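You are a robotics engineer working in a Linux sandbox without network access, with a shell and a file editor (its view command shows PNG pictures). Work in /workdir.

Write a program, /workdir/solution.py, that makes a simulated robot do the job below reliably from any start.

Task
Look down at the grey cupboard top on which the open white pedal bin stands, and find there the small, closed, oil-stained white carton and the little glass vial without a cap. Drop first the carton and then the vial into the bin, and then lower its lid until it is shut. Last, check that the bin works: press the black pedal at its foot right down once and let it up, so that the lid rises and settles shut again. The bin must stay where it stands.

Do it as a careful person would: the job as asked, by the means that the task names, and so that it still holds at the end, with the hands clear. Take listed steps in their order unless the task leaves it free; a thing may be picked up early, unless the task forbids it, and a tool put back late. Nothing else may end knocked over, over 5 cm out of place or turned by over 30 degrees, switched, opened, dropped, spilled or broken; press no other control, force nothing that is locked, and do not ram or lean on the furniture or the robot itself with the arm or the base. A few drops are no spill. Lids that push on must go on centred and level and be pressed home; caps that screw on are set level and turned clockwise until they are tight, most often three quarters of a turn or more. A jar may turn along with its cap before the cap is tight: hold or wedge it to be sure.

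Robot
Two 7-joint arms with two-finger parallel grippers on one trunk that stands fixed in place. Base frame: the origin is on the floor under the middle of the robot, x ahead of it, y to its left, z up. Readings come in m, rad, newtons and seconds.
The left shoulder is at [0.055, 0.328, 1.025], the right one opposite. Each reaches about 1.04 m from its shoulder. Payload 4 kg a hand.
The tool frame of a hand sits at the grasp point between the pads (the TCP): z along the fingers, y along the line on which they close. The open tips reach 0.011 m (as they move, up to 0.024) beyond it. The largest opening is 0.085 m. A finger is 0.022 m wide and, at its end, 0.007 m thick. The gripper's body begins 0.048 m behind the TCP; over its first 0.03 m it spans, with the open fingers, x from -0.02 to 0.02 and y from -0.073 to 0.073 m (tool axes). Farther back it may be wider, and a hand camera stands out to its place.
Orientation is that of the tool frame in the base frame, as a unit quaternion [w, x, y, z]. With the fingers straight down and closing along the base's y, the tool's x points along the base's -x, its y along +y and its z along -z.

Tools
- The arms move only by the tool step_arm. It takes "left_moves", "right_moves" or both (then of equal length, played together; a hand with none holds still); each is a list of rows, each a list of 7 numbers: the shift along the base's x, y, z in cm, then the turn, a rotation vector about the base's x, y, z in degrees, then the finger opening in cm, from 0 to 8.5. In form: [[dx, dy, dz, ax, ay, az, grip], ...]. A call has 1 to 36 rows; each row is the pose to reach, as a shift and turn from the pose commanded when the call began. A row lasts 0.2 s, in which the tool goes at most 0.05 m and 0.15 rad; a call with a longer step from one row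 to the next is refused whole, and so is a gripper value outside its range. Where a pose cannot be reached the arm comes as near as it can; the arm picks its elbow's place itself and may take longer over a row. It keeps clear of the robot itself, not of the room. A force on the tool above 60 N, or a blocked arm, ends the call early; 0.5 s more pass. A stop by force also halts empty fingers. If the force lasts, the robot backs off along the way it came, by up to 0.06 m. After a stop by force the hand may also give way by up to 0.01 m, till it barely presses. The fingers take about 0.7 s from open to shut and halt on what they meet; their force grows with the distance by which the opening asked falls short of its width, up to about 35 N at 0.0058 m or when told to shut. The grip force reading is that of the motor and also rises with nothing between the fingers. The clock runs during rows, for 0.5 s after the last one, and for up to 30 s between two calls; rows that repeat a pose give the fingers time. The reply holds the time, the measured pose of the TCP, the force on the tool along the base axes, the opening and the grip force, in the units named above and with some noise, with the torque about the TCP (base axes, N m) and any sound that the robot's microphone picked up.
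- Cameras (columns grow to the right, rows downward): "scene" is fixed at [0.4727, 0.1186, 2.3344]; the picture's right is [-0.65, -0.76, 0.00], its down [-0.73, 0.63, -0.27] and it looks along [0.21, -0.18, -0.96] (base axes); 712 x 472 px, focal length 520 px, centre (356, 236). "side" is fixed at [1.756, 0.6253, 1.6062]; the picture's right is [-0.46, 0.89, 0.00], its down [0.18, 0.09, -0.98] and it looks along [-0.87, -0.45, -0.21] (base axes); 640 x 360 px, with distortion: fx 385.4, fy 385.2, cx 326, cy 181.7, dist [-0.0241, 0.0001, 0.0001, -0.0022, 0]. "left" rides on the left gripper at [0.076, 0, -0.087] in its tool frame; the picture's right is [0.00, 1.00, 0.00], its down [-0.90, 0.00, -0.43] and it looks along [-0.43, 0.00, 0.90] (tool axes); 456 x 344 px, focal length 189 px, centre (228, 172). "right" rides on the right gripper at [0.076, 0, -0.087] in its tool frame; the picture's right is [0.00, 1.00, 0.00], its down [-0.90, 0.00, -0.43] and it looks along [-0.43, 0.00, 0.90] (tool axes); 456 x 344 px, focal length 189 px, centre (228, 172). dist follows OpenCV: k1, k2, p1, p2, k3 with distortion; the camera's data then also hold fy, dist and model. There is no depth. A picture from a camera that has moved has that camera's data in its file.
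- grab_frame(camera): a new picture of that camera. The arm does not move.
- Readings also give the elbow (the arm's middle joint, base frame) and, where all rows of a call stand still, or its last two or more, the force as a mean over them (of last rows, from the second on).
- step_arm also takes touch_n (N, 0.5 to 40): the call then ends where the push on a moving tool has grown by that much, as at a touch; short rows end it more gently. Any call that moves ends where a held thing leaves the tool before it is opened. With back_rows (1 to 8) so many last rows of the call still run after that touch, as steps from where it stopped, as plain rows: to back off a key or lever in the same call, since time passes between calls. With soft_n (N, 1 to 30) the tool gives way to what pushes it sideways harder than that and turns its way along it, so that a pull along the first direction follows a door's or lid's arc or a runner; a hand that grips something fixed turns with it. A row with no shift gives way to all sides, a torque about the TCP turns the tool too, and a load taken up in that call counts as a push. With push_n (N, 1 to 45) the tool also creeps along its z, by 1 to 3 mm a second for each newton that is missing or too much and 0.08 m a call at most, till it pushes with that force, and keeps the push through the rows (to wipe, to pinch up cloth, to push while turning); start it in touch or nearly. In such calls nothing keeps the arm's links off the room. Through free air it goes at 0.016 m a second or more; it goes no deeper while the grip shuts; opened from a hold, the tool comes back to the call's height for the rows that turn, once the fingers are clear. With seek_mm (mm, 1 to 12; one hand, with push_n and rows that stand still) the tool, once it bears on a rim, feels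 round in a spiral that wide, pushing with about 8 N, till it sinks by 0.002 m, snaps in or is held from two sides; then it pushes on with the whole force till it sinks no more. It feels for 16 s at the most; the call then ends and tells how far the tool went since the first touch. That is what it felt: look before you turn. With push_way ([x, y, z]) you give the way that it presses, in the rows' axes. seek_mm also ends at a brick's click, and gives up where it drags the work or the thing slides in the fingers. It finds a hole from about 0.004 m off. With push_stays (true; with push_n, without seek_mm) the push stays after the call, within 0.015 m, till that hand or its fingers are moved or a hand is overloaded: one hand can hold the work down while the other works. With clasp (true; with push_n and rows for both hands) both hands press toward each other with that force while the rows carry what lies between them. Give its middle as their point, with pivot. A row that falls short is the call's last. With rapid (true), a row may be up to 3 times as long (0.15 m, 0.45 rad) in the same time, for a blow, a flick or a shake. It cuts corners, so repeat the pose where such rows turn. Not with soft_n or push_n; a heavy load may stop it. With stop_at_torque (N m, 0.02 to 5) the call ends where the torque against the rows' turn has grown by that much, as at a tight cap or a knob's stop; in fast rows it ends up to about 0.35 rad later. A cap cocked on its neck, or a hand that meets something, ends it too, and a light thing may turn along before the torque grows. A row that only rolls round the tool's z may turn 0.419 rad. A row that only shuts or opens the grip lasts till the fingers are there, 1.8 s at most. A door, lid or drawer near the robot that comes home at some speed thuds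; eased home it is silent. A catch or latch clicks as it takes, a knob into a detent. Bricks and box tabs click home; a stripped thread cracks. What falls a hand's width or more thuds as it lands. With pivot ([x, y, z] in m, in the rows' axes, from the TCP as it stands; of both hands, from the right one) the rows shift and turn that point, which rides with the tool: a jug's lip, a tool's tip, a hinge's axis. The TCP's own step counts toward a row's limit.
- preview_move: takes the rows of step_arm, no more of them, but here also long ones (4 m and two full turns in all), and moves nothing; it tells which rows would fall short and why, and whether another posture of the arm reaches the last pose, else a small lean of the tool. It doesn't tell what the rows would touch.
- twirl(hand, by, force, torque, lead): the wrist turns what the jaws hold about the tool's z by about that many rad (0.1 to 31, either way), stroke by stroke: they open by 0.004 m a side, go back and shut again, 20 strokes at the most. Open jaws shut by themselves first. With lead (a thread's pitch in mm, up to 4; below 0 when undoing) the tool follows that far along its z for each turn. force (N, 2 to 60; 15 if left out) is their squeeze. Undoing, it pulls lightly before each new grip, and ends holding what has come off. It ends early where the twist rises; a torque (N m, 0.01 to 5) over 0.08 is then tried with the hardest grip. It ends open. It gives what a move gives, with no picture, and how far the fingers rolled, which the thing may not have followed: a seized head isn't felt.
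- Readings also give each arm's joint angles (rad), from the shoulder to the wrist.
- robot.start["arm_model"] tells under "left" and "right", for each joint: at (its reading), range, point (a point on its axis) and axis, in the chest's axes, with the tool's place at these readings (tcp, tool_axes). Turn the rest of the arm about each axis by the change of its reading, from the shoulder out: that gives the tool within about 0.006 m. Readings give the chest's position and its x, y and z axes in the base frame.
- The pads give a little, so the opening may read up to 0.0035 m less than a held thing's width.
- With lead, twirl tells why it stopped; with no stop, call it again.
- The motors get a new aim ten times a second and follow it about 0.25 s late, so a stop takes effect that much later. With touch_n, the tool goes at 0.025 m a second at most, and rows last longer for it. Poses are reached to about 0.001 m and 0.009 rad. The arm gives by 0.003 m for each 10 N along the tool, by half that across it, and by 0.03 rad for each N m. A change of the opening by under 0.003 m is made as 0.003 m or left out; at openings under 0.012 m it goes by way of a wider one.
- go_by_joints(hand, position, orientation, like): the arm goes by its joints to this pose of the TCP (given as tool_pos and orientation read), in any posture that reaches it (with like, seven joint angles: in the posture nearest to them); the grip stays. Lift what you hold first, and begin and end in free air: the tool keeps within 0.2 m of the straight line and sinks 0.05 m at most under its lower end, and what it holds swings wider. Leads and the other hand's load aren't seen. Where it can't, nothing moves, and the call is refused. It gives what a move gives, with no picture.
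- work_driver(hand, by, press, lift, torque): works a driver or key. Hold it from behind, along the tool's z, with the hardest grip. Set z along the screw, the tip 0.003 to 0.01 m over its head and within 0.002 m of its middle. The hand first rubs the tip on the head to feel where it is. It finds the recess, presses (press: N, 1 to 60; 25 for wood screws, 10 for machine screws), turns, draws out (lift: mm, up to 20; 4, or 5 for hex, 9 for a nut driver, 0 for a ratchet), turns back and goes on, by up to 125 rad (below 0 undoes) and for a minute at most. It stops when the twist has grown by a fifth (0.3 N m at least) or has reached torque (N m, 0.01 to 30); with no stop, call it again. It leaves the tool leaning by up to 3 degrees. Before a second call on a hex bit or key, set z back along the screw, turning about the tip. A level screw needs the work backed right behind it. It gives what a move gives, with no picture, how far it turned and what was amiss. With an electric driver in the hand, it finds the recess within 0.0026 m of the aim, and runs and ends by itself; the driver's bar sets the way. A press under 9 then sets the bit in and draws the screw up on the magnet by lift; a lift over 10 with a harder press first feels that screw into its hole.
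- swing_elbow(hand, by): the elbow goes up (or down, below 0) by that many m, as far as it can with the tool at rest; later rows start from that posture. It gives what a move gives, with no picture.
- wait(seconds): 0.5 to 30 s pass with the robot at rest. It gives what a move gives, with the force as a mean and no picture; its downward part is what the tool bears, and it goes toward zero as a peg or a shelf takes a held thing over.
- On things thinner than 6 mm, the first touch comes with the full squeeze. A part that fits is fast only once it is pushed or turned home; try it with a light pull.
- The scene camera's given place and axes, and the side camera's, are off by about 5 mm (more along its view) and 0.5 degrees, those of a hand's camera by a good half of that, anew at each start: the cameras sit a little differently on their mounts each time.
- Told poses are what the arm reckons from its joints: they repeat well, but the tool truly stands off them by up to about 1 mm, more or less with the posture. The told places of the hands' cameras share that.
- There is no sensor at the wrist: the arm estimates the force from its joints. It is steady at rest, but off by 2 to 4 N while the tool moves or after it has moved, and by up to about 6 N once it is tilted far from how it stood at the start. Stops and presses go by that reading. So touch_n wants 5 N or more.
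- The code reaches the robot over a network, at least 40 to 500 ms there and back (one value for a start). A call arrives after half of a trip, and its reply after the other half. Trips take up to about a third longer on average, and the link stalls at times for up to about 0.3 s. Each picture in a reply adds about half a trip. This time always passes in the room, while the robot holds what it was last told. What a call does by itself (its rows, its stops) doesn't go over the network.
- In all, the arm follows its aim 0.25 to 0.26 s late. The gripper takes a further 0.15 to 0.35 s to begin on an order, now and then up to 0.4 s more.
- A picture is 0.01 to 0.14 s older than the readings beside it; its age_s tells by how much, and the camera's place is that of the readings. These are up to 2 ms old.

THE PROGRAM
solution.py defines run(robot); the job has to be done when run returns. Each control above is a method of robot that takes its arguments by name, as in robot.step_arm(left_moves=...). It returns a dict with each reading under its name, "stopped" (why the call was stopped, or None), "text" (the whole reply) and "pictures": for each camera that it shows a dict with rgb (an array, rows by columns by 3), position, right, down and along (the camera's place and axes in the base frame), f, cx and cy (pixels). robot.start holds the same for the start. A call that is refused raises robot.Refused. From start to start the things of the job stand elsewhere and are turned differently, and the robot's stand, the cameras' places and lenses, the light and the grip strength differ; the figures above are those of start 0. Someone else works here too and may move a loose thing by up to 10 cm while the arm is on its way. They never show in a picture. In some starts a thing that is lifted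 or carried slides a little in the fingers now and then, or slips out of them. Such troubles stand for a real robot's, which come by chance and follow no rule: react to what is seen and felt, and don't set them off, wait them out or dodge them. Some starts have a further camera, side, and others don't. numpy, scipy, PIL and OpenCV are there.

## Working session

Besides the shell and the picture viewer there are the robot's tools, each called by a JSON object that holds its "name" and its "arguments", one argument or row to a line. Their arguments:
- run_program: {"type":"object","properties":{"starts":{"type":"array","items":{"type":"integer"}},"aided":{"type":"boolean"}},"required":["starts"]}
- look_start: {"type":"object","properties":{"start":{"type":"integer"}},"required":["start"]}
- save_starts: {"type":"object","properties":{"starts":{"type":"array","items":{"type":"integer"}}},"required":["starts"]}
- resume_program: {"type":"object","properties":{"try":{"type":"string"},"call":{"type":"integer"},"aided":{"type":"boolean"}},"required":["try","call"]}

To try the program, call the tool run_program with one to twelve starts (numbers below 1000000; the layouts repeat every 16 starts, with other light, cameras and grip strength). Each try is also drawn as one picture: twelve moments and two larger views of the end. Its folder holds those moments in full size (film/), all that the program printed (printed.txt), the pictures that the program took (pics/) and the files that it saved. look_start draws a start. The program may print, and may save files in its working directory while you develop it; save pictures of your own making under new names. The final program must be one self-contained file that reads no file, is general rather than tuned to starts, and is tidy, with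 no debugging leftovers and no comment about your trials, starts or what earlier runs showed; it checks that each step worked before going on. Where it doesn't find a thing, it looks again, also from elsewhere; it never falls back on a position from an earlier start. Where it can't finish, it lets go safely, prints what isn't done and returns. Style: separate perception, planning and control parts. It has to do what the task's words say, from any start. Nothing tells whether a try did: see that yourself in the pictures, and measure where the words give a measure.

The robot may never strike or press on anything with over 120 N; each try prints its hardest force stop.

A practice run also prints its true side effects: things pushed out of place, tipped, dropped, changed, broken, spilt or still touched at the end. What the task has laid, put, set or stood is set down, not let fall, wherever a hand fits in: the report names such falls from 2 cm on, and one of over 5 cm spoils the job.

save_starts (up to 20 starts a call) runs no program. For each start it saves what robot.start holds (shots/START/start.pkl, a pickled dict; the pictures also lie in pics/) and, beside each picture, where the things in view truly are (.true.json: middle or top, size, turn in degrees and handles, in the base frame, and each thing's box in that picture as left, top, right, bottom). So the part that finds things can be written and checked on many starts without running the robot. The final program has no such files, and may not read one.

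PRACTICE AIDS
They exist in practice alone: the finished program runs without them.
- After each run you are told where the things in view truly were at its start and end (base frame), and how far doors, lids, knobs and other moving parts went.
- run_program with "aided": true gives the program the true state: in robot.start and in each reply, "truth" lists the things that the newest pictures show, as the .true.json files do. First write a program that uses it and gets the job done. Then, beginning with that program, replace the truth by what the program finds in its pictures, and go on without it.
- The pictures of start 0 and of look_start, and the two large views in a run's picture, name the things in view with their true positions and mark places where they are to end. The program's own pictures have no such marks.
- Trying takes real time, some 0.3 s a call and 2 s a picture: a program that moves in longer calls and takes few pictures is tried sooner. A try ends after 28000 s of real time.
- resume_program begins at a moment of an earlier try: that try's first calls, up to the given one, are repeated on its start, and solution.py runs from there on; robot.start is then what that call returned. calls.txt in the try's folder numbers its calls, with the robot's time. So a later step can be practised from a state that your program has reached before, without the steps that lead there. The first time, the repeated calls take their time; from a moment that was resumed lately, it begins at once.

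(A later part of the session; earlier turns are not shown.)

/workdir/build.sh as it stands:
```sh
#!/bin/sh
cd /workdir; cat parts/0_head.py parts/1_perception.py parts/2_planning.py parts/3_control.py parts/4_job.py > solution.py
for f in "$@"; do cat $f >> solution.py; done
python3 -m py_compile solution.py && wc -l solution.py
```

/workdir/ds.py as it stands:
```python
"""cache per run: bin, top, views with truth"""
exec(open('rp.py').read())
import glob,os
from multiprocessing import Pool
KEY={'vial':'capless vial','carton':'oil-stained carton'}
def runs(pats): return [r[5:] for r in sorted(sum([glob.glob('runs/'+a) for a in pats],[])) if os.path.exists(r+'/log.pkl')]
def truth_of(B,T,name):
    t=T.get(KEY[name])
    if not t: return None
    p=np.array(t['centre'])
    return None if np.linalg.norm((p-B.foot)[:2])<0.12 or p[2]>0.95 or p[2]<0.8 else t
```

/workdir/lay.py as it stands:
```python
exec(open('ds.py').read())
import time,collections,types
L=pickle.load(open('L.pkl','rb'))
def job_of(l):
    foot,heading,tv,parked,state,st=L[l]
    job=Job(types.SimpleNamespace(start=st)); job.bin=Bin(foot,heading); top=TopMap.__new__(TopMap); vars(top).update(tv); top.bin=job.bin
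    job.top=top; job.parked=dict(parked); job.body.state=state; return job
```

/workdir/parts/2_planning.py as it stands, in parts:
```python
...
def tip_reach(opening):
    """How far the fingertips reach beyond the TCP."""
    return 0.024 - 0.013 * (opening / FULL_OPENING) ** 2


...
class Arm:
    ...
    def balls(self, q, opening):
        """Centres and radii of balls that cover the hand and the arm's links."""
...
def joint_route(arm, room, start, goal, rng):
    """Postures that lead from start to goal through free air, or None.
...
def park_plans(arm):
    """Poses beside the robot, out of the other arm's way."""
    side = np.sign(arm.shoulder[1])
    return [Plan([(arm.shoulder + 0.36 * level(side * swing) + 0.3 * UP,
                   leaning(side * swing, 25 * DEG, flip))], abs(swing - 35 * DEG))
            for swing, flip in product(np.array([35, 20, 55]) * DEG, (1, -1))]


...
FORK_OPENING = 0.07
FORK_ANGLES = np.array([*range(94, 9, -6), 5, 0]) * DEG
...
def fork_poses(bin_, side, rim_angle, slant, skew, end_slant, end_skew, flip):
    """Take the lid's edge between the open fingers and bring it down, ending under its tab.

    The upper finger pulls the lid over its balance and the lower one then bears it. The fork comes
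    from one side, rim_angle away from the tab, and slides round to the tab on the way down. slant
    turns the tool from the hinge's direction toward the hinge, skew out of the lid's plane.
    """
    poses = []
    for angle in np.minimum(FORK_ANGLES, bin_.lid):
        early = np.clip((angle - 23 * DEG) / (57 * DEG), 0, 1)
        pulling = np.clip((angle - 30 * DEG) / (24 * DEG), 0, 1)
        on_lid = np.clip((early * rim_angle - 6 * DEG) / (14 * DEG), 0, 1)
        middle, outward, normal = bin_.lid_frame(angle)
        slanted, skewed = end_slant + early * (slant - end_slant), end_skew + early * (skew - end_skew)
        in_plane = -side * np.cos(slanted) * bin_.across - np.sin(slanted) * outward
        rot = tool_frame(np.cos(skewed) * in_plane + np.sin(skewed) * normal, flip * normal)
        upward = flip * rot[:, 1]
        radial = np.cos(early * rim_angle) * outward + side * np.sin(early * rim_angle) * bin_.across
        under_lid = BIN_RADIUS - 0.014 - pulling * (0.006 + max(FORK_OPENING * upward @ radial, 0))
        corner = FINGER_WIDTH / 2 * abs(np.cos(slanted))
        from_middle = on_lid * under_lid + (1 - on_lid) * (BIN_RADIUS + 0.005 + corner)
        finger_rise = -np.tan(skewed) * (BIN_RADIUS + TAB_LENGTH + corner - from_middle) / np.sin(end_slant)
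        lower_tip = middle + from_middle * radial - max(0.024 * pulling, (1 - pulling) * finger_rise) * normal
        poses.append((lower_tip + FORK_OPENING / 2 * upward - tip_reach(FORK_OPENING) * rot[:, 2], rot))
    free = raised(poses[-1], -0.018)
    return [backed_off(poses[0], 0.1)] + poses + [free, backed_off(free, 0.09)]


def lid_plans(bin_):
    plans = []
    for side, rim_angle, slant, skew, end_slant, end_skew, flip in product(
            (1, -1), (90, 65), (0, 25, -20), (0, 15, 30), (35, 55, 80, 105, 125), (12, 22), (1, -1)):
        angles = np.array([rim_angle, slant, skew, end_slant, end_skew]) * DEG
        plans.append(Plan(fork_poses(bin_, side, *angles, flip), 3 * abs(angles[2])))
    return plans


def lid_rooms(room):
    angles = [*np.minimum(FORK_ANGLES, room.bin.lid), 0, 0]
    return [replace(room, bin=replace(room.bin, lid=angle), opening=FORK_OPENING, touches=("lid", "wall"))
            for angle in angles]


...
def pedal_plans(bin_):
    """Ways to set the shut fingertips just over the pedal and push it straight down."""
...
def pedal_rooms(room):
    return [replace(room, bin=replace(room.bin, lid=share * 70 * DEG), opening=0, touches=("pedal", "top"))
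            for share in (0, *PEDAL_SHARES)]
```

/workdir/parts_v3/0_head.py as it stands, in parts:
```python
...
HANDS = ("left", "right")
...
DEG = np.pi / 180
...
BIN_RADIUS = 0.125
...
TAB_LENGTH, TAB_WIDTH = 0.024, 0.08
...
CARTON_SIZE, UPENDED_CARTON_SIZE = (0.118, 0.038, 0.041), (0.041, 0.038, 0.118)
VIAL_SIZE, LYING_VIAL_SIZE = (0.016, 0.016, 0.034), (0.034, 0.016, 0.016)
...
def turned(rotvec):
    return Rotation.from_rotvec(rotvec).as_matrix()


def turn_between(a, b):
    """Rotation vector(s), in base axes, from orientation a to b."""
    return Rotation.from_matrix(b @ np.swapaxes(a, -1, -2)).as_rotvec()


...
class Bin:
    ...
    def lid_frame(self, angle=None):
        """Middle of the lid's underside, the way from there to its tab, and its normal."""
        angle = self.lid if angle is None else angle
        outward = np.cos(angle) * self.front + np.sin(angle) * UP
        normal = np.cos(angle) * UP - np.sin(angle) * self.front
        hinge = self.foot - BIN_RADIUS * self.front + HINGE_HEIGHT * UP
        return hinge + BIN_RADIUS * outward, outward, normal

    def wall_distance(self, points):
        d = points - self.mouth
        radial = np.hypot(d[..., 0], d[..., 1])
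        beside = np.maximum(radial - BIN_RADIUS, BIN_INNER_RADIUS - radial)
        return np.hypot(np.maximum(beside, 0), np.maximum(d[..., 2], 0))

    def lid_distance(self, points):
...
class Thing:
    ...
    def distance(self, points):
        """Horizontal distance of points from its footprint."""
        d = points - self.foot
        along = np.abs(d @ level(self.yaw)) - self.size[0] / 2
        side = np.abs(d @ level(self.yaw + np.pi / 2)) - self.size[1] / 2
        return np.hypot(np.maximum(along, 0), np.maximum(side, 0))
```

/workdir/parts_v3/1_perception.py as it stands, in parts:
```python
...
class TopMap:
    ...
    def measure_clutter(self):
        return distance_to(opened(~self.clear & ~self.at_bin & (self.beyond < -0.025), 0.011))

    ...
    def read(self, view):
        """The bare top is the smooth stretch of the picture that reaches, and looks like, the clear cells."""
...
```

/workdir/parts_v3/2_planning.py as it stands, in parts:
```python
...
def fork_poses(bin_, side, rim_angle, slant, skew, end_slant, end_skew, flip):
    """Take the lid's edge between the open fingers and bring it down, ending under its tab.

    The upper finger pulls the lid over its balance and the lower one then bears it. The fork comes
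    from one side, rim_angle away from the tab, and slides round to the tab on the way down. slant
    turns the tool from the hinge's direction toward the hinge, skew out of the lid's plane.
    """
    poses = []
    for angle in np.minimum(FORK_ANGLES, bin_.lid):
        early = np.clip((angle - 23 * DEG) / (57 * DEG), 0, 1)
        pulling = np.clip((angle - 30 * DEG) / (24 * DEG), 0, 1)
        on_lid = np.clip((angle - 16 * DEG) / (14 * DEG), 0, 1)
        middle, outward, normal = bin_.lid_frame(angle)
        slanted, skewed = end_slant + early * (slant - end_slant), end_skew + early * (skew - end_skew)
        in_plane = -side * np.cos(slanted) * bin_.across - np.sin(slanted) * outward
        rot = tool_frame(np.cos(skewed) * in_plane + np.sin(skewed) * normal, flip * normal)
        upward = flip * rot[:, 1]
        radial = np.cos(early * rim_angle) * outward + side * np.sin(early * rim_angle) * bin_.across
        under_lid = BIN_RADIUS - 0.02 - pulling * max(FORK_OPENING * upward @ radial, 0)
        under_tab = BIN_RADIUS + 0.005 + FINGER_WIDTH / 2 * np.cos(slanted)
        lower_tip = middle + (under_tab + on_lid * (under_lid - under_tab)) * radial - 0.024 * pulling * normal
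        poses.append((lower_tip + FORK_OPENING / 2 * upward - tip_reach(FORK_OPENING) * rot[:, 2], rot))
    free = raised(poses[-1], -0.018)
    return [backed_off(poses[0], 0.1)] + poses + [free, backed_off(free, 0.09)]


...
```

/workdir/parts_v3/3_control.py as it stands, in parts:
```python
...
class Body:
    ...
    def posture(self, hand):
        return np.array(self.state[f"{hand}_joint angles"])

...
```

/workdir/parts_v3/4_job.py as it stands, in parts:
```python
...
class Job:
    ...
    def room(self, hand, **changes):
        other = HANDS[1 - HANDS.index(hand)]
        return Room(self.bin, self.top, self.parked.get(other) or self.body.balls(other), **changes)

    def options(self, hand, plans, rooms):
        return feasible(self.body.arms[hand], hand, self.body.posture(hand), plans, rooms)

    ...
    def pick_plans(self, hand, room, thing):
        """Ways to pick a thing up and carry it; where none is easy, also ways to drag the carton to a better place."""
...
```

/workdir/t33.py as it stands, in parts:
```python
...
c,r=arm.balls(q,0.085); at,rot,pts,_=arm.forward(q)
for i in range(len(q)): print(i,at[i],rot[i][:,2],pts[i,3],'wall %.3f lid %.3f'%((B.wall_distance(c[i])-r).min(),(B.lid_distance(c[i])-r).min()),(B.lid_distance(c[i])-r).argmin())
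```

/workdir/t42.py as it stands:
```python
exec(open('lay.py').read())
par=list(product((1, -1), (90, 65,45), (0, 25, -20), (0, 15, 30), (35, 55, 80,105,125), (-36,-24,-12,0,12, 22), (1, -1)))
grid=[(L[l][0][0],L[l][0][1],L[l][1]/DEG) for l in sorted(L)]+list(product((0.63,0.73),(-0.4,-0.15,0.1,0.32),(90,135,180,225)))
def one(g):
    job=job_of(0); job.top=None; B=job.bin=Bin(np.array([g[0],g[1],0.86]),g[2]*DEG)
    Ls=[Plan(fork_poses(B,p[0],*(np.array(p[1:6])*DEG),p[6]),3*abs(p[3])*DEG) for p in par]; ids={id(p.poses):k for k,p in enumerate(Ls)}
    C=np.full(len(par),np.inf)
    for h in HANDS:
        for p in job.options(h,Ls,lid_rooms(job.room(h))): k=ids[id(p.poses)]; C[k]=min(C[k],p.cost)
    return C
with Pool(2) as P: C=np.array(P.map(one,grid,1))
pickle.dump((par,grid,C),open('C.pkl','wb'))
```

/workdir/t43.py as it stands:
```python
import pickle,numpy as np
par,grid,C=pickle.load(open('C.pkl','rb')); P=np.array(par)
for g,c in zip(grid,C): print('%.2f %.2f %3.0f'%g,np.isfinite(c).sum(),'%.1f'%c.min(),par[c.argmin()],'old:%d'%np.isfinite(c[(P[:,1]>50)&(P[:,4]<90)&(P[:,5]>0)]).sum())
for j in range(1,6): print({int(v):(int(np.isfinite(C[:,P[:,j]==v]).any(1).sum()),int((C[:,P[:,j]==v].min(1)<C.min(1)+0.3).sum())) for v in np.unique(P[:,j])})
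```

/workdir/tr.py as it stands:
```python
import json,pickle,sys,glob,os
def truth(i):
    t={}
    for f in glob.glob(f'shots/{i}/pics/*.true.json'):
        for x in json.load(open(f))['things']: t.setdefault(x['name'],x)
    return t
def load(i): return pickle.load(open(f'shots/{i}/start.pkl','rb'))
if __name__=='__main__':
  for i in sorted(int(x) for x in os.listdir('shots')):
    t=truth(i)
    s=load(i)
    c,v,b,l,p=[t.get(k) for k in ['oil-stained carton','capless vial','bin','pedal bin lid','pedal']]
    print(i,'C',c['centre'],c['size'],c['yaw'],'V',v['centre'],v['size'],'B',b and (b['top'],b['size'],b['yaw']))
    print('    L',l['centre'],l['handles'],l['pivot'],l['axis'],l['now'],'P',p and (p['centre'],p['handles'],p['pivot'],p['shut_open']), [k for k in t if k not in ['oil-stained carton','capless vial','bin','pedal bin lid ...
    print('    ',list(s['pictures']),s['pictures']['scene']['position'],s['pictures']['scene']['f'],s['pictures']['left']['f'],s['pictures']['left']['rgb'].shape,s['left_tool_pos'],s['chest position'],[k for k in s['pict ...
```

```bash
cd /workdir; cat > t45.py <<'E'
exec(open('lay.py').read())
B=Bin(np.array([0.68,0,0.86]),180*DEG)
g=np.arange(-0.2,0.2,0.001); X,Y=np.meshgrid(g,g,indexing='ij'); M=(np.hypot(X,Y)<BIN_RADIUS)|((X>0)&(X<BIN_RADIUS+TAB_LENGTH)&(np.abs(Y)<TAB_WIDTH/2)); Dp=ndimage.distance_transform_edt(M)
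def overlap(p):
    P=fork_poses(B,1,*(np.array(p)*DEG),1)[1:-2]; out=[]; wall=9
    for leg,(a,b) in enumerate(zip(P,P[1:])):
        for s in (0.5,1):
            at=a[0]+s*(b[0]-a[0]); rot=turned(s*turn_between(a[1],b[1]))@a[1]; an=FORK_ANGLES[leg]+s*(FORK_ANGLES[leg+1]-FORK_ANGLES[leg])
            m,o,n=B.lid_frame(an); res=[]
            for sg in (-1,1):
                c=at+np.array([(x,sg*FORK_OPENING/2,tip_reach(FORK_OPENING)-z) for x in (-0.011,0,0.011) for z in np.arange(0,0.04,0.004)])@rot.T-m
                d=Dp[np.clip(np.rint((c@o+0.2)/0.001).astype(int),0,399),np.clip(np.rint((c@B.across+0.2)/0.001).astype(int),0,399)]
                res.append((d.max(),(c@n)[d>0].max() if d.any() else 0))
            out.append((an/DEG,res[0][0],res[0][1]*1000,res[1][0]))
            tips=at+np.array([(x,-(FORK_OPENING/2+y),tip_reach(FORK_OPENING)) for x in (-0.011,0.011) for y in (0,0.007)])@rot.T
            wall=min(wall,B.wall_distance(tips).min())
    o=np.array(out); lo=o[o[:,0]<75]
    return 'low%2.0f@%2.0f up%2.0f h%+.0f w%.0f'%(lo[:,1].min(),lo[lo[:,1].argmin(),0],o[o[:,0]>58][:,3].min(),o[-1,2],1000*wall)
for rim,sl,sk in ((90,0,0),(90,25,0),(90,-20,30),(65,0,15)):
    print(rim,sl,sk)
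    for es in (35,55,80,105): print('  ',es,' | '.join(overlap((rim,sl,sk,es,ek)) for ek in (-24,-12,0,12,22)))
E
python3 t45.py; sed -i 's/(90, 65,45), (0, 25, -20), (0, 15, 30), (35, 55, 80,105,125), (-36,-24,-12,0,12, 22)/(90, 65), (0, 25, -20), (0, 15, 30), (35, 55, 80,105), (-24,-12,0,15)/; s/job=job_of(0); job.top=None;/job=job_of(0); job.top=None; globals()["SURROUNDINGS_HEIGHT"]=0.15;/' t42.py; OMP_NUM_THREADS=1 timeout 560 python3 t42.py && python3 t43.py
```

```text
90 0 0
   35 low16@28 up20 h-2 w5 | low16@28 up20 h-0 w5 | low16@28 up20 h+0 w5 | low16@28 up20 h+0 w4 | low16@28 up20 h-0 w4
   55 low15@34 up20 h-1 w5 | low15@34 up20 h-1 w5 | low15@34 up20 h+0 w5 | low16@34 up20 h+0 w4 | low17@34 up20 h-0 w3
   80 low16@37 up20 h-0 w5 | low16@37 up20 h-1 w5 | low16@37 up20 h+0 w5 | low17@34 up20 h+0 w4 | low19@34 up20 h-0 w3
   105 low17@37 up20 h-1 w5 | low17@37 up20 h-1 w5 | low17@37 up20 h+0 w5 | low19@22 up20 h+0 w4 | low19@22 up20 h-0 w3
90 25 0
   35 low15@28 up25 h-2 w5 | low15@28 up24 h-0 w5 | low15@28 up20 h+0 w5 | low15@28 up20 h+0 w4 | low15@28 up20 h-0 w4
   55 low14@34 up25 h-1 w5 | low14@34 up25 h-1 w5 | low14@34 up20 h+0 w5 | low16@34 up20 h+0 w4 | low17@34 up20 h-0 w3
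   80 low15@37 up25 h-0 w5 | low15@37 up25 h-1 w5 | low15@37 up22 h+0 w5 | low17@37 up22 h+0 w4 | low19@22 up22 h-0 w3
   105 low19@37 up25 h-1 w5 | low19@37 up25 h-1 w5 | low19@37 up24 h+0 w5 | low19@22 up23 h+0 w4 | low19@22 up23 h-0 w3
90 -20 30
   35 low16@28 up22 h-2 w5 | low16@28 up22 h-0 w5 | low16@28 up22 h+0 w5 | low16@28 up21 h+0 w4 | low16@28 up21 h-0 w4
   55 low15@34 up22 h-1 w5 | low15@34 up22 h-1 w5 | low16@34 up22 h+0 w5 | low17@34 up22 h+0 w4 | low17@28 up22 h-0 w3
   80 low16@34 up22 h-0 w5 | low16@34 up22 h-1 w5 | low17@34 up22 h+0 w5 | low17@34 up22 h+0 w4 | low18@34 up21 h-0 w3
   105 low17@37 up21 h-1 w5 | low17@37 up21 h-1 w5 | low19@37 up21 h+0 w5 | low19@22 up21 h+0 w4 | low19@22 up20 h-0 w3
65 0 15
   35 low16@37 up24 h-2 w5 | low16@37 up24 h-0 w5 | low17@37 up23 h+0 w5 | low17@34 up23 h+0 w4 | low18@34 up24 h-0 w4
   55 low16@37 up23 h-1 w5 | low16@37 up23 h-1 w5 | low16@37 up23 h+0 w5 | low17@37 up23 h+0 w4 | low18@28 up23 h-0 w3
   80 low16@28 up23 h-0 w5 | low16@28 up23 h-1 w5 | low16@28 up23 h+0 w5 | low16@28 up23 h+0 w4 | low16@28 up22 h-0 w3
   105 low17@43 up21 h-1 w5 | low17@43 up21 h-1 w5 | low19@22 up21 h+0 w5 | low19@22 up21 h+0 w4 | low19@22 up21 h-0 w3
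0.69 -0.02 136 90 0.3 (1, 65, 25, 0, 55, -12, 1) old:22
0.68 -0.36 135 193 0.6 (1, 90, 0, 0, 55, -24, 1) old:4
0.64 0.08 135 134 0.4 (1, 90, 25, 0, 35, 0, 1) old:31
0.68 -0.07 134 100 0.3 (1, 65, 25, 0, 55, -12, 1) old:21
0.68 -0.02 134 93 0.3 (1, 65, 25, 0, 55, -12, 1) old:24
0.67 -0.22 168 95 1.6 (1, 65, -20, 15, 80, -12, 1) old:2
0.68 -0.10 134 102 0.3 (1, 65, 25, 0, 55, -12, 1) old:25
0.65 0.08 135 137 0.4 (1, 90, 25, 0, 35, 0, 1) old:32
0.68 -0.07 134 94 0.3 (1, 65, 25, 0, 55, -12, 1) old:21
0.66 -0.02 134 91 0.3 (1, 65, 25, 0, 55, -12, 1) old:23
0.68 -0.01 135 95 0.3 (1, 65, 25, 0, 55, -12, 1) old:24
0.70 -0.38  91 171 0.4 (1, 65, 25, 0, 55, 0, -1) old:57
0.68 -0.04 135 88 0.3 (1, 65, 25, 0, 55, -12, 1) old:19
0.71 0.28 136 180 0.8 (1, 65, -20, 0, 80, 0, 1) old:6
0.72 -0.07 135 114 0.3 (1, 90, 25, 0, 55, -12, 1) old:26
0.63 0.14 136 201 0.4 (1, 65, 25, 0, 35, 15, 1) old:23
0.63 -0.40  90 216 0.4 (1, 65, 25, 0, 55, -12, -1) old:73
0.63 -0.40 135 183 0.7 (1, 65, -20, 0, 80, -24, 1) old:9
0.63 -0.40 180 72 2.4 (-1, 90, -20, 30, 55, -12, 1) old:4
0.63 -0.40 225 262 0.5 (-1, 90, 25, 0, 55, -24, -1) old:8
0.63 -0.15  90 190 0.6 (1, 90, 25, 0, 35, 15, 1) old:34
0.63 -0.15 135 139 0.2 (1, 90, 25, 0, 55, -12, 1) old:9
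0.63 -0.15 180 129 1.6 (1, 90, -20, 15, 35, 0, -1) old:9
0.63 -0.15 225 196 0.4 (-1, 90, 25, 0, 35, 15, -1) old:22
0.63 0.10  90 163 0.9 (1, 65, -20, 0, 55, -24, 1) old:21
0.63 0.10 135 162 0.4 (1, 90, 25, 0, 35, 0, 1) old:30
0.63 0.10 180 161 1.6 (-1, 65, -20, 15, 80, -12, -1) old:0
0.63 0.10 225 108 0.3 (-1, 90, 25, 0, 55, -24, -1) old:27
0.63 0.32  90 149 0.6 (1, 65, 25, 0, 55, 0, 1) old:31
0.63 0.32 135 227 0.8 (1, 65, 0, 0, 55, -24, 1) old:2
0.63 0.32 180 50 2.3 (-1, 90, -20, 30, 35, 15, 1) old:18
0.63 0.32 225 164 0.6 (-1, 65, -20, 0, 80, -24, -1) old:5
0.73 -0.40  90 166 0.3 (1, 65, 25, 0, 35, 0, 1) old:47
0.73 -0.40 135 146 1.0 (1, 90, -20, 0, 80, -12, 1) old:3
0.73 -0.40 180 0 inf (1, 90, 0, 0, 35, -24, 1) old:0
0.73 -0.40 225 204 0.5 (-1, 65, 0, 0, 55, -12, -1) old:15
0.73 -0.15  90 111 1.0 (1, 65, 25, 0, 35, 15, 1) old:36
0.73 -0.15 135 132 0.4 (1, 65, 0, 0, 55, -12, 1) old:20
0.73 -0.15 180 25 2.3 (1, 90, -20, 30, 35, 15, -1) old:8
0.73 -0.15 225 136 0.5 (-1, 90, 25, 0, 35, 15, -1) old:24
0.73 0.10  90 138 0.5 (1, 65, 25, 0, 55, -12, 1) old:12
0.73 0.10 135 133 0.4 (1, 90, 25, 0, 35, 15, 1) old:44
0.73 0.10 180 48 2.2 (-1, 90, -20, 30, 35, 15, 1) old:11
0.73 0.10 225 108 0.3 (-1, 90, 25, 0, 55, -12, -1) old:21
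0.73 0.32  90 114 0.5 (1, 65, 25, 0, 35, 15, 1) old:34
0.73 0.32 135 194 0.8 (1, 90, 0, 0, 55, -12, 1) old:7
0.73 0.32 180 0 inf (1, 90, 0, 0, 35, -24, 1) old:0
0.73 0.32 225 172 0.4 (-1, 90, 0, 0, 55, -12, -1) old:12
{65: (46, 41), 90: (46, 45)}
{-20: (46, 22), 0: (45, 30), 25: (41, 29)}
{0: (39, 39), 15: (43, 3), 30: (46, 4)}
{35: (46, 34), 55: (46, 34), 80: (40, 13), 105: (24, 0)}
{-24: (43, 20), -12: (46, 30), 0: (46, 41), 15: (46, 23)}
```

```bash
cd /workdir; python3 - <<'E'
def sub(p,a,b):
    s=open(p).read(); assert s.count(a)==1,(p,a); open(p,'w').write(s.replace(a,b))
P='parts/2_planning.py'
sub(P,"(35, 55, 80, 105, 125), (12, 22)","(35, 55, 80), (-24, -12, 0, 15)")
sub(P,"FINGER_WIDTH / 2 * abs(np.cos(slanted))","FINGER_WIDTH / 2 * np.cos(slanted)")
E
cat > t46.py <<'E'
exec(open('lay.py').read())
from tr import truth
def desc(p): return '%s%.1f,o%.0f,t%.0f,l%.0f'%(p.hand[0],p.cost,1000*p.opening,np.arccos(-p.poses[0][1][2,2])/DEG,np.arcsin(abs(p.poses[0][1][2,1]))/DEG)
par=list(product((1, -1), (90, 65), (0, 25, -20), (0, 15, 30), (35, 55, 80), (-24,-12,0,15), (1, -1)))
def one(l):
    job=job_of(l); B=job.bin; out='%2d'%l; T=truth(l)
    def routes(ps):
        ps=sorted(ps,key=lambda p:p.cost)[:6]; t=time.time()
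        r=[joint_route(job.body.arms[p.hand],job.room(p.hand),job.body.posture(p.hand),p.first,job.rng) for p in ps]
        return ''.join(str(len(x)) if x else 'X' for x in r)
    for name,size in (('carton',CARTON_SIZE),('vial',VIAL_SIZE)):
        t=T[KEY[name]]; th=Thing(name,np.append(t['centre'][:2],B.foot[2]),(t['yaw']+90)*DEG,size)
        job.top.clear|=th.distance(job.top.cells)<0.06; job.top.to_clutter=job.top.measure_clutter()
        ps=[p for h in HANDS for p in job.pick_plans(h,job.room(h),th)]
        out+=' | %d %s %s'%(len(ps),desc(min(ps,key=lambda p:p.cost)),routes(ps)) if ps else ' | X'
    Ls=lid_plans(B); ids={id(p.poses):k for k,p in enumerate(Ls)}; t=time.time()
    ps=sorted([p for h in HANDS for p in job.options(h,Ls,lid_rooms(job.room(h)))],key=lambda p:p.cost)
    out+=' | %s%.1f %s %.0fs %s'%(ps[0].hand[0],ps[0].cost,par[ids[id(ps[0].poses)]],time.time()-t,routes(ps))
    job.bin=B=replace(B,lid=0.0); Ls=pedal_plans(B)
    ps=sorted([p for h in HANDS for p in job.options(h,Ls,pedal_rooms(job.room(h)))],key=lambda p:p.cost)
    out+=' | %d %s %s'%(len({id(p.poses) for p in ps}),desc(ps[0]),routes(ps))
    return out
with Pool(2) as P:
    for o in P.imap(one,sorted(L)): print(o,flush=True)
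E
OMP_NUM_THREADS=1 timeout 570 python3 t46.py
```

```text
 0 | 75 l1.5,o74,t12,l0 222222 | 80 r1.9,o52,t12,l0 222222 | r0.3 (1, 65, 25, 0, 55, -12, 1) 5s 111111 | 26 l1.7,o85,t35,l0 222222
 1 | 580 r0.7,o74,t0,l0 332433 | 40 r1.5,o52,t24,l0 222222 | r1.2 (1, 65, 0, 15, 55, -12, 1) 6s 222222 | 27 r1.7,o85,t35,l0 222232
 2 | 54 l0.6,o74,t0,l0 111111 | 80 r2.0,o52,t12,l0 222222 | r0.4 (1, 90, 25, 0, 35, 0, 1) 7s 222222 | 24 l1.7,o85,t35,l0 222222
 3 | 196 l1.5,o74,t0,l0 222222 | 76 r2.2,o52,t12,l0 222222 | r0.3 (1, 65, 25, 0, 55, -12, 1) 5s 111111 | 27 r1.8,o85,t35,l0 322333
 4 | 51 l1.5,o74,t0,l0 221122 | 80 r1.8,o52,t12,l0 222222 | r0.3 (1, 65, 25, 0, 55, -12, 1) 3s 112122 | 26 l1.8,o85,t25,l0 232222
 5 | 72 r1.5,o74,t12,l0 333332 | 40 r0.9,o52,t0,l0 222222 | r2.1 (1, 65, 0, 30, 55, -24, -1) 2s 111111 | 27 l1.9,o85,t35,l0 444244
 6 | 305 l1.4,o74,t0,l0 222222 | 70 r1.4,o52,t0,l0 222222 | r0.2 (1, 65, 25, 0, 55, -12, 1) 5s 211211 | 27 r1.7,o85,t35,l0 333333
 7 | 79 l0.7,o74,t0,l0 222222 | 80 r2.3,o52,t12,l0 222222 | r0.4 (1, 90, 25, 0, 35, 0, 1) 4s 222222 | 24 l1.8,o85,t35,l0 222222
 8 | 223 l1.5,o74,t12,l0 222222 | 80 r1.6,o52,t0,l0 222222 | r0.3 (1, 65, 25, 0, 55, -12, 1) 4s 111111 | 27 r1.8,o85,t35,l0 322344
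 9 | 294 l1.5,o74,t0,l0 222222 | 83 r2.0,o52,t12,l0 222222 | r0.2 (1, 65, 25, 0, 55, -12, 1) 5s 222222 | 26 l1.8,o85,t25,l0 233333
10 | 149 l1.6,o74,t0,l0 222222 | 79 r1.5,o52,t12,l0 222222 | r0.3 (1, 65, 25, 0, 55, -12, 1) 3s 111111 | 26 l1.8,o85,t25,l0 232222
11 | 66 r4.4,o0,t42,l0 222334 | 40 r0.8,o52,t12,l0 111111 | r0.2 (1, 65, 25, 0, 55, 0, 1) 3s 112111 | 10 r2.0,o85,t25,l0 223232
12 | 80 l1.5,o74,t12,l0 222222 | 114 r1.9,o52,t12,l0 222222 | r0.3 (1, 65, 25, 0, 55, -12, 1) 3s 111111 | 27 l1.8,o85,t35,l0 223344
13 | 40 l2.7,o74,t36,l0 122222 | 39 l2.1,o52,t24,l0 333332 | l0.6 (1, 65, -20, 0, 80, -12, 1) 4s 464444 | 22 l1.6,o85,t35,l0 222222
```

```bash
cd /workdir; ps aux --sort=-%cpu | head -4 | cut -c1-150; cat > t47.py <<'E'
exec(open('lay.py').read())
job=job_of(2); arm=job.body.arms['right']; job.bin=replace(job.bin,lid=0.0)
a=np.array([1.794, 2.1, 2.555, 1.871, 1.553, -0.644, -1.857])
job.body.state=dict(job.body.state); job.body.state['right_joint angles']=a
ps=job.options('right',park_plans(arm),[job.room('right')])
for p in ps[:8]:
    t=time.time(); r=joint_route(arm,job.room('right'),a,p.first,job.rng); dt=time.time()-t
    if r is None: print('none %.1fs'%dt); continue
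    Q=np.vstack([np.linspace(x,y,40) for x,y in zip([a]+r,r)]); c,rr=arm.balls(Q,0.085)
    print(len(r),'%.1fs'%dt,'wall %.3f lid %.3f'%((job.bin.wall_distance(c)-rr).min(),(job.bin.lid_distance(c)-rr).min()))
E
OMP_NUM_THREADS=1 python3 t47.py; ./build.sh tail.py
```

```text
USER       PID %CPU %MEM    VSZ   RSS TTY      STAT START   TIME COMMAND
root      8590  0.4  0.0      0     0 ?        I    17:40   0:11 [kdamond.0]
root        43  0.4  0.0      0     0 ?        SN   10:06   2:02 [khugepaged]
none 2.7s
none 2.0s
4 0.5s wall 0.026 lid 0.013
none 1.9s
none 2.1s
none 1.9s
none 1.7s
none 1.7s
1657 solution.py
```

{"name": "run_program", "arguments": {
  "starts": [205,210,225,229,235,224,231,239],
  "aided": true
}}

```text
start 205: the program ran to its end; ended at 229 s after 105 calls; force stops 0; side effects: none; picture: runs/038_start205/film.png
truly, at the start (base frame, m): oil-stained carton middle [0.661, 0.691, 0.88], turned -97.0 degrees; capless vial middle [0.674, -0.048, 0.877], turned -162.0 degrees; pedal bin lid middle [0.815, 0.175, 1.334], turned to 94.0 degrees (shut 0.0, open 94.0); pedal middle [0.604, 0.386, 0.899], turned to -0.0 degrees (shut 0.0, open 6.0); spray bottle trigger middle [0.52, -0.628, 1.045], turned to -0.0 degrees (shut 0.0, open 20.0); sponge middle [0.52, -0.518, 0.836]; spray bottle middle [0.52, -0.665, 0.955], turned -90.0 degrees
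truly, at the end (base frame, m): oil-stained carton middle [0.712, 0.298, 0.904], turned -47.0 degrees; bin top [0.71, 0.28, 0.884], turned -135.0 degrees; capless vial middle [0.78, 0.264, 0.891], turned -102.0 degrees; pedal bin lid middle [0.815, 0.175, 1.334], turned to 94.0 degrees (shut 0.0, open 94.0); pedal middle [0.604, 0.386, 0.899], turned to -0.0 degrees (shut 0.0, open 6.0); spray bottle trigger middle [0.52, -0.628, 1.045], turned to -0.0 degrees (shut 0.0, open 20.0)
truly, parts that move: pedal bin lid turns from 0 (shut) to 94 (open) degrees: 94 at the start, 94 to 94 on the way, 94 at the end; pedal turns from 0 (shut) to 6 (open) degrees: -0 at the start, -0 to -0 on the way, -0 at the end; spray bottle trigger turns from 0 (shut) to 20 (open) degrees: -0 at the start, -0 to -0 on the way, -0 at the end; carton lid turns from 0 (shut) to 165 (open) degrees: -0 at the start, -0 to -0 on the way, -0 at the end; sample box lid turns from 0 (shut) to 115 (open) degrees: -0 at the start, -0 to -0 on the way, -0 at the end
bin 0.712 0.280 0.860 135.9; #28 carton 0.663 0.693 172 0.73(6); #32 c l 2.6 o74 t36 l0; near 0.79 0.84 ; grip 19N; [49 thud, thud] #58 vial 0.676 -0.049 0 0.73(6); #61 v l 1.6 o52 t24 l0; near 0.80 0.83 ; grip 36N; [72 thud]   refused go_by_joints it found no way there; nothing moved
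  refused go_by_joints it found no way there; nothing moved
  refused go_by_joints it found no way there; nothing moved
  refused go_by_joints it found no way there; nothing moved
  refused go_by_joints it found no way there; nothing moved
  refused go_by_joints it found no way there; nothing moved
  refused go_by_joints it found no way there; nothing moved
  refused go_by_joints it found no way there; nothing moved
  refused go_by_joints it found no way there; nothing moved
  refused go_by_joints it found no way there; nothing moved
  refused go_by_joints it found no way there; nothing moved
  refused go_by_joints it found no way there; nothing moved
  refused go_by_joints it found no way there; nothing moved
  refused go_by_joints it found no way there; nothing moved
  refused go_by_joints it found no way there; nothing moved
  refused go_by_joints it found no way there; nothing moved
  refused go_by_joints it found no way there; nothing moved
  refused go_by_joints it found no way there; nothing moved
  refused go_by_joints it found no way there; nothing moved
  refused go_by_joints it found no way there; nothing moved
  refused go_by_joints it found no way there; nothing moved
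  refused go_by_joints it found no way there; nothing moved
  refused go_by_joints it found no way there; nothing moved
  refused go_by_joints it found no way there; nothing moved
Stopped, as there is no free way to the lid. Not done: lower its lid, check its pedal, clear the hands.

start 210: the program ran to its end; ended at 315 s after 129 calls; force stops 0; side effects: none; picture: runs/038_start210/film.png
truly, at the start (base frame, m): oil-stained carton middle [0.585, 0.474, 0.88], turned 59.0 degrees; bin top [0.635, 0.08, 0.884], turned -135.0 degrees; capless vial middle [0.595, -0.211, 0.877], turned -83.0 degrees; pedal bin lid middle [0.74, -0.025, 1.334], turned to 94.0 degrees (shut 0.0, open 94.0); pedal middle [0.529, 0.186, 0.899], turned to -0.0 degrees (shut 0.0, open 6.0); carton lid middle [0.585, 0.474, 0.902], turned to -0.0 degrees (shut 0.0, open 165.0); pedal bin middle [0.635, 0.08, 1.032], turned -135.0 degrees
truly, at the end (base frame, m): oil-stained carton middle [0.684, 0.057, 0.904], turned 56.0 degrees; bin top [0.635, 0.08, 0.884], turned -135.0 degrees; capless vial middle [0.6, 0.169, 0.901], turned 178.0 degrees; pedal bin lid middle [0.634, 0.081, 1.223], turned to -0.0 degrees (shut 0.0, open 94.0); pedal middle [0.529, 0.186, 0.899], turned to -0.0 degrees (shut 0.0, open 6.0); spray bottle trigger middle [0.52, -0.828, 1.045], turned to -0.0 degrees (shut 0.0, open 20.0)
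truly, parts that move: pedal bin lid turns from 0 (shut) to 94 (open) degrees: 94 at the start, -0 to 94 on the way, -0 at the end; pedal turns from 0 (shut) to 6 (open) degrees: -0 at the start, -0 to 6.5 on the way, -0 at the end; carton lid turns from 0 (shut) to 165 (open) degrees: -0 at the start, -0 to 0.1 on the way, -0 at the end; spray bottle trigger turns from 0 (shut) to 20 (open) degrees: -0 at the start, -0 to -0 on the way, -0 at the end; sample box lid turns from 0 (shut) to 115 (open) degrees: -0 at the start, -0 to -0 on the way, -0 at the end
bin 0.638 0.080 0.859 136.4; #30 carton 0.583 0.475 150 0.71(6); #33 c l 0.6 o74 t0 l0; near 0.67 0.70 ; grip 22N; [50 thud] #59 vial 0.592 -0.209 0 0.78(6); #66 v r 1.7 o52 t0 l0; near 0.70 0.79 ; grip 42N; [77 thud] #92 l r 0.4; #111 p l 1.7; [114 click] The job is done.

start 225: the program ran to its end; ended at 307 s after 127 calls; force stops 0; side effects: none; picture: runs/038_start225/film.png
truly, at the start (base frame, m): oil-stained carton middle [0.606, -0.112, 0.88], turned 74.0 degrees; capless vial middle [0.619, -0.713, 0.877], turned -113.0 degrees; pedal bin lid middle [0.785, -0.465, 1.334], turned to 94.0 degrees (shut 0.0, open 94.0); pedal middle [0.574, -0.254, 0.899], turned to -0.0 degrees (shut 0.0, open 6.0); pedal bin middle [0.68, -0.36, 1.032], turned -135.0 degrees; carton lid middle [0.606, -0.112, 0.902], turned to -0.0 degrees (shut 0.0, open 165.0)
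truly, at the end (base frame, m): oil-stained carton middle [0.694, -0.344, 0.904], turned 73.0 degrees; pedal bin lid middle [0.679, -0.359, 1.223], turned to -0.0 degrees (shut 0.0, open 94.0); pedal middle [0.574, -0.254, 0.899], turned to -0.0 degrees (shut 0.0, open 6.0)
truly, parts that move: pedal bin lid turns from 0 (shut) to 94 (open) degrees: 94 at the start, -0 to 94 on the way, -0 at the end; pedal turns from 0 (shut) to 6 (open) degrees: -0 at the start, -0 to 6.5 on the way, -0 at the end; carton lid turns from 0 (shut) to 165 (open) degrees: -0 at the start, -0 to 1.4 on the way, -0 at the end; sample box lid turns from 0 (shut) to 115 (open) degrees: -0 at the start, -0 to -0 on the way, -0 at the end
bin 0.683 -0.361 0.860 135.4; #34 carton 0.608 -0.112 165 0.87(6); #42 c r 0.7 o74 t0 l0; near 0.85 0.83 ; grip 18N; [59 thud] #68 vial 0.619 -0.712 0 0.74(6); #71 v r 1.3 o52 t24 l0; near 0.75 0.79 ; grip 34N; [82 thud] unseen; #91 l r 1.2; [96 thud] #109 p r 1.7; [112 click] The job is done.

start 229: the program ran to its end; ended at 292 s after 117 calls; force stops 0; side effects: none; picture: runs/038_start229/film.png
truly, at the start (base frame, m): oil-stained carton middle [0.557, 0.076, 0.88], turned 53.0 degrees; capless vial middle [0.636, -0.513, 0.877], turned -129.0 degrees; pedal bin lid middle [0.812, -0.253, 1.334], turned to 94.0 degrees (shut 0.0, open 94.0); pedal middle [0.52, -0.191, 0.899], turned to -0.0 degrees (shut 0.0, open 6.0); pedal bin middle [0.667, -0.222, 1.032], turned -102.0 degrees; carton lid middle [0.557, 0.076, 0.902], turned to -0.0 degrees (shut 0.0, open 165.0)
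truly, at the end (base frame, m): oil-stained carton middle [0.712, -0.193, 0.904], turned -64.0 degrees; pedal bin lid middle [0.666, -0.222, 1.223], turned to -0.0 degrees (shut 0.0, open 94.0); pedal middle [0.52, -0.191, 0.899], turned to -0.0 degrees (shut 0.0, open 6.0)
truly, parts that move: pedal bin lid turns from 0 (shut) to 94 (open) degrees: 94 at the start, -0 to 94 on the way, -0 at the end; pedal turns from 0 (shut) to 6 (open) degrees: -0 at the start, -0 to 6.5 on the way, -0 at the end; carton lid turns from 0 (shut) to 165 (open) degrees: -0 at the start, -0 to -0 on the way, -0 at the end; rear dust flap turns from 0 (shut) to 150 (open) degrees: -0 at the start, -0 to -0 on the way, -0 at the end; sample box lid turns from 0 (shut) to 115 (open) degrees: -0 at the start, -0 to -0 on the way, -0 at the end
bin 0.669 -0.222 0.860 166.7; #30 carton 0.558 0.076 143 0.83(6); #33 c r 1.3 o74 t12 l0; near 0.86 0.85 ; grip 13N; [50 thud] #59 vial 0.637 -0.514 0 0.77(6); #62 v r 0.6 o52 t12 l0; near 0.83 0.62 ; grip 25N; [73 thud, thud] unseen; #82 l r 2.0; #99 p r 1.8; [102 click] [110 thud] The job is done.

start 235: the program ran to its end; ended at 382 s after 138 calls; force stops 0; side effects: none; picture: runs/038_start235/film.png
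truly, at the start (base frame, m): oil-stained carton middle [0.877, -0.13, 0.88], turned 27.0 degrees; capless vial middle [0.506, -0.472, 0.877], turned 175.0 degrees; pedal bin lid middle [0.703, -0.526, 1.334], turned to 94.0 degrees (shut 0.0, open 94.0); pedal middle [0.703, -0.228, 0.899], turned to -0.0 degrees (shut 0.0, open 6.0); pedal bin middle [0.703, -0.378, 1.032], turned 180.0 degrees
truly, at the end (base frame, m): oil-stained carton middle [0.755, -0.366, 0.904], turned 87.0 degrees; capless vial middle [0.604, -0.358, 0.901], turned -27.0 degrees; pedal bin lid middle [0.703, -0.377, 1.223], turned to -0.0 degrees (shut 0.0, open 94.0); pedal middle [0.703, -0.228, 0.899], turned to -0.0 degrees (shut 0.0, open 6.0)
truly, parts that move: pedal bin lid turns from 0 (shut) to 94 (open) degrees: 94 at the start, -0 to 94 on the way, -0 at the end; pedal turns from 0 (shut) to 6 (open) degrees: -0 at the start, -0 to 6.5 on the way, -0 at the end; carton lid turns from 0 (shut) to 165 (open) degrees: -0 at the start, -0 to -0 on the way, -0 at the end
bin 0.704 -0.379 0.861 90.1; #30 carton 0.879 -0.131 117 0.80(6); #34 c r 4.4 o0 t42 l0; near 0.78 0.83 ; [40 row 8 (right hand): the force on the tool changed ] DRAG-158 30N; #47 carton 0.813 -0.158 117 0.84(2); #50 c r 7.9 o74 t31 l20; near 0.80 0.58 ; grip 32N; [69 thud] #78 vial 0.506 -0.472 0 0.72(6); #81 v r 0.8 o52 t12 l0; near 0.82 0.78 ; grip 36N; [92 thud] #101 l r 0.3; #118 p r 2.0; [122 click] [129 thud] The job is done.

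start 224: the program ran to its end; ended at 315 s after 129 calls; force stops 0; side effects: none; picture: runs/038_start224/film.png
truly, at the start (base frame, m): oil-stained carton middle [0.62, 0.297, 0.88], turned 140.0 degrees; capless vial middle [0.65, -0.382, 0.877], turned 141.0 degrees; pedal bin lid middle [0.797, -0.125, 1.334], turned to 94.0 degrees (shut 0.0, open 94.0); pedal middle [0.586, 0.086, 0.899], turned to -0.0 degrees (shut 0.0, open 6.0); carton lid middle [0.62, 0.297, 0.902], turned to -0.0 degrees (shut 0.0, open 165.0)
truly, at the end (base frame, m): oil-stained carton middle [0.741, -0.004, 0.904], turned 91.0 degrees; bin top [0.692, -0.02, 0.884], turned -135.0 degrees; pedal bin lid middle [0.692, -0.019, 1.223], turned to -0.0 degrees (shut 0.0, open 94.0); pedal middle [0.586, 0.086, 0.899], turned to -0.0 degrees (shut 0.0, open 6.0)
truly, parts that move: pedal bin lid turns from 0 (shut) to 94 (open) degrees: 94 at the start, -0 to 94 on the way, -0 at the end; pedal turns from 0 (shut) to 6 (open) degrees: -0 at the start, -0 to 6.5 on the way, -0 at the end; carton lid turns from 0 (shut) to 165 (open) degrees: -0 at the start, -0 to -0 on the way, -0 at the end; sample box lid turns from 0 (shut) to 115 (open) degrees: -0 at the start, -0 to -0 on the way, -0 at the end
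bin 0.694 -0.020 0.861 135.1; #29 carton 0.619 0.298 50 0.78(6); #32 c l 1.4 o74 t0 l0; near 0.84 0.83 ; grip 20N; [49 thud] #60 vial 0.653 -0.381 0 0.73(6); #63 v r 2.0 o52 t24 l0; near 0.78 0.83 ; grip 38N; [74 thud] unseen; #83 l r 0.2; #106 p l 1.8; [109 click] [117 thud] The job is done.

start 231: the program ran to its end; ended at 306 s after 127 calls; force stops 0; side effects: none; picture: runs/038_start231/film.png
truly, at the start (base frame, m): oil-stained carton middle [0.628, 0.34, 0.88], turned -120.0 degrees; capless vial middle [0.636, -0.135, 0.877], turned 71.0 degrees; pedal bin lid middle [0.759, -0.025, 1.334], turned to 94.0 degrees (shut 0.0, open 94.0); pedal middle [0.548, 0.186, 0.899], turned to -0.0 degrees (shut 0.0, open 6.0); carton lid middle [0.628, 0.34, 0.902], turned to -0.0 degrees (shut 0.0, open 165.0); pedal bin middle [0.654, 0.08, 1.032], turned -135.0 degrees
truly, at the end (base frame, m): bin top [0.654, 0.08, 0.884], turned -135.0 degrees; capless vial middle [0.745, 0.114, 0.891], turned 142.0 degrees; pedal bin lid middle [0.653, 0.081, 1.223], turned to -0.0 degrees (shut 0.0, open 94.0); pedal middle [0.548, 0.186, 0.899], turned to -0.0 degrees (shut 0.0, open 6.0); spray bottle trigger middle [0.52, -0.828, 1.045], turned to -0.0 degrees (shut 0.0, open 20.0)
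truly, parts that move: pedal bin lid turns from 0 (shut) to 94 (open) degrees: 94 at the start, -0 to 94 on the way, -0 at the end; pedal turns from 0 (shut) to 6 (open) degrees: -0 at the start, -0 to 6.5 on the way, -0 at the end; carton lid turns from 0 (shut) to 165 (open) degrees: -0 at the start, -0 to 0.1 on the way, -0 at the end; spray bottle trigger turns from 0 (shut) to 20 (open) degrees: -0 at the start, -0 to -0 on the way, -0 at the end; sample box lid turns from 0 (shut) to 115 (open) degrees: -0 at the start, -0 to -0 on the way, -0 at the end
bin 0.655 0.079 0.861 134.3; #30 carton 0.628 0.341 150 0.84(6); #33 c l 0.7 o74 t12 l0; near 0.84 0.84 ; grip 16N; [50 thud] #61 vial 0.639 -0.135 0 0.71(6); #64 v r 2.2 o52 t12 l0; near 0.78 0.73 ; grip 31N; [75 thud] #90 l r 0.4; #109 p l 1.7; [112 click] The job is done.

start 239: the program ran to its end; ended at 341 s after 122 calls; force stops 0; side effects: none; picture: runs/038_start239/film.png
truly, at the start (base frame, m): oil-stained carton middle [0.551, 0.416, 0.88], turned 128.0 degrees; bin top [0.63, 0.136, 0.884], turned -135.0 degrees; capless vial middle [0.585, -0.144, 0.877], turned 76.0 degrees; pedal bin lid middle [0.735, 0.031, 1.334], turned to 94.0 degrees (shut 0.0, open 94.0); pedal middle [0.524, 0.242, 0.899], turned to -0.0 degrees (shut 0.0, open 6.0); carton lid middle [0.551, 0.416, 0.902], turned to -0.0 degrees (shut 0.0, open 165.0); sample box lid middle [0.608, -0.45, 0.868], turned to -0.0 degrees (shut 0.0, open 115.0); sponge middle [0.37, -0.568, 0.836]; pedal bin middle [0.63, 0.136, 1.032], turned -135.0 degrees; lidded sample box middle [0.61, -0.45, 0.843], turned -94.0 degrees; flip-off cap middle [0.59, -0.595, 0.856], turned -90.0 degrees; spray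 bottle middle [0.37, -0.715, 0.955], turned -90.0 degrees; green-capped vial middle [0.59, -0.595, 0.837], turned -90.0 degrees
truly, at the end (base frame, m): bin top [0.63, 0.136, 0.884], turned -135.0 degrees; capless vial middle [0.697, 0.212, 0.891], turned 69.0 degrees; pedal bin lid middle [0.629, 0.137, 1.223], turned to -0.0 degrees (shut 0.0, open 94.0); pedal middle [0.524, 0.242, 0.899], turned to -0.0 degrees (shut 0.0, open 6.0); spray bottle trigger middle [0.37, -0.678, 1.045], turned to -0.0 degrees (shut 0.0, open 20.0); spray bottle middle [0.37, -0.715, 0.955], turned -90.0 degrees
truly, parts that move: pedal bin lid turns from 0 (shut) to 94 (open) degrees: 94 at the start, -0 to 94 on the way, -0 at the end; pedal turns from 0 (shut) to 6 (open) degrees: -0 at the start, -0 to 6.5 on the way, -0 at the end; carton lid turns from 0 (shut) to 165 (open) degrees: -0 at the start, -0 to -0 on the way, -0 at the end; sample box lid turns from 0 (shut) to 115 (open) degrees: -0 at the start, -0 to -0 on the way, -0 at the end; spray bottle trigger turns from 0 (shut) to 20 (open) degrees: -0 at the start, -0 to -0 on the way, -0 at the end
bin 0.631 0.137 0.860 135.3; #31 carton 0.551 0.416 37 0.86(6); #34 c l 0.8 o74 t0 l0; near 0.86 0.87 ; grip 13N; [51 thud] #60 vial 0.585 -0.144 0 0.73(6); #63 v l 1.5 o52 t24 l0; near 0.80 0.85 ; grip 23N; [74 thud, thud] #85 l r 0.4; #104 p l 1.7; [107 click] The job is done.
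```

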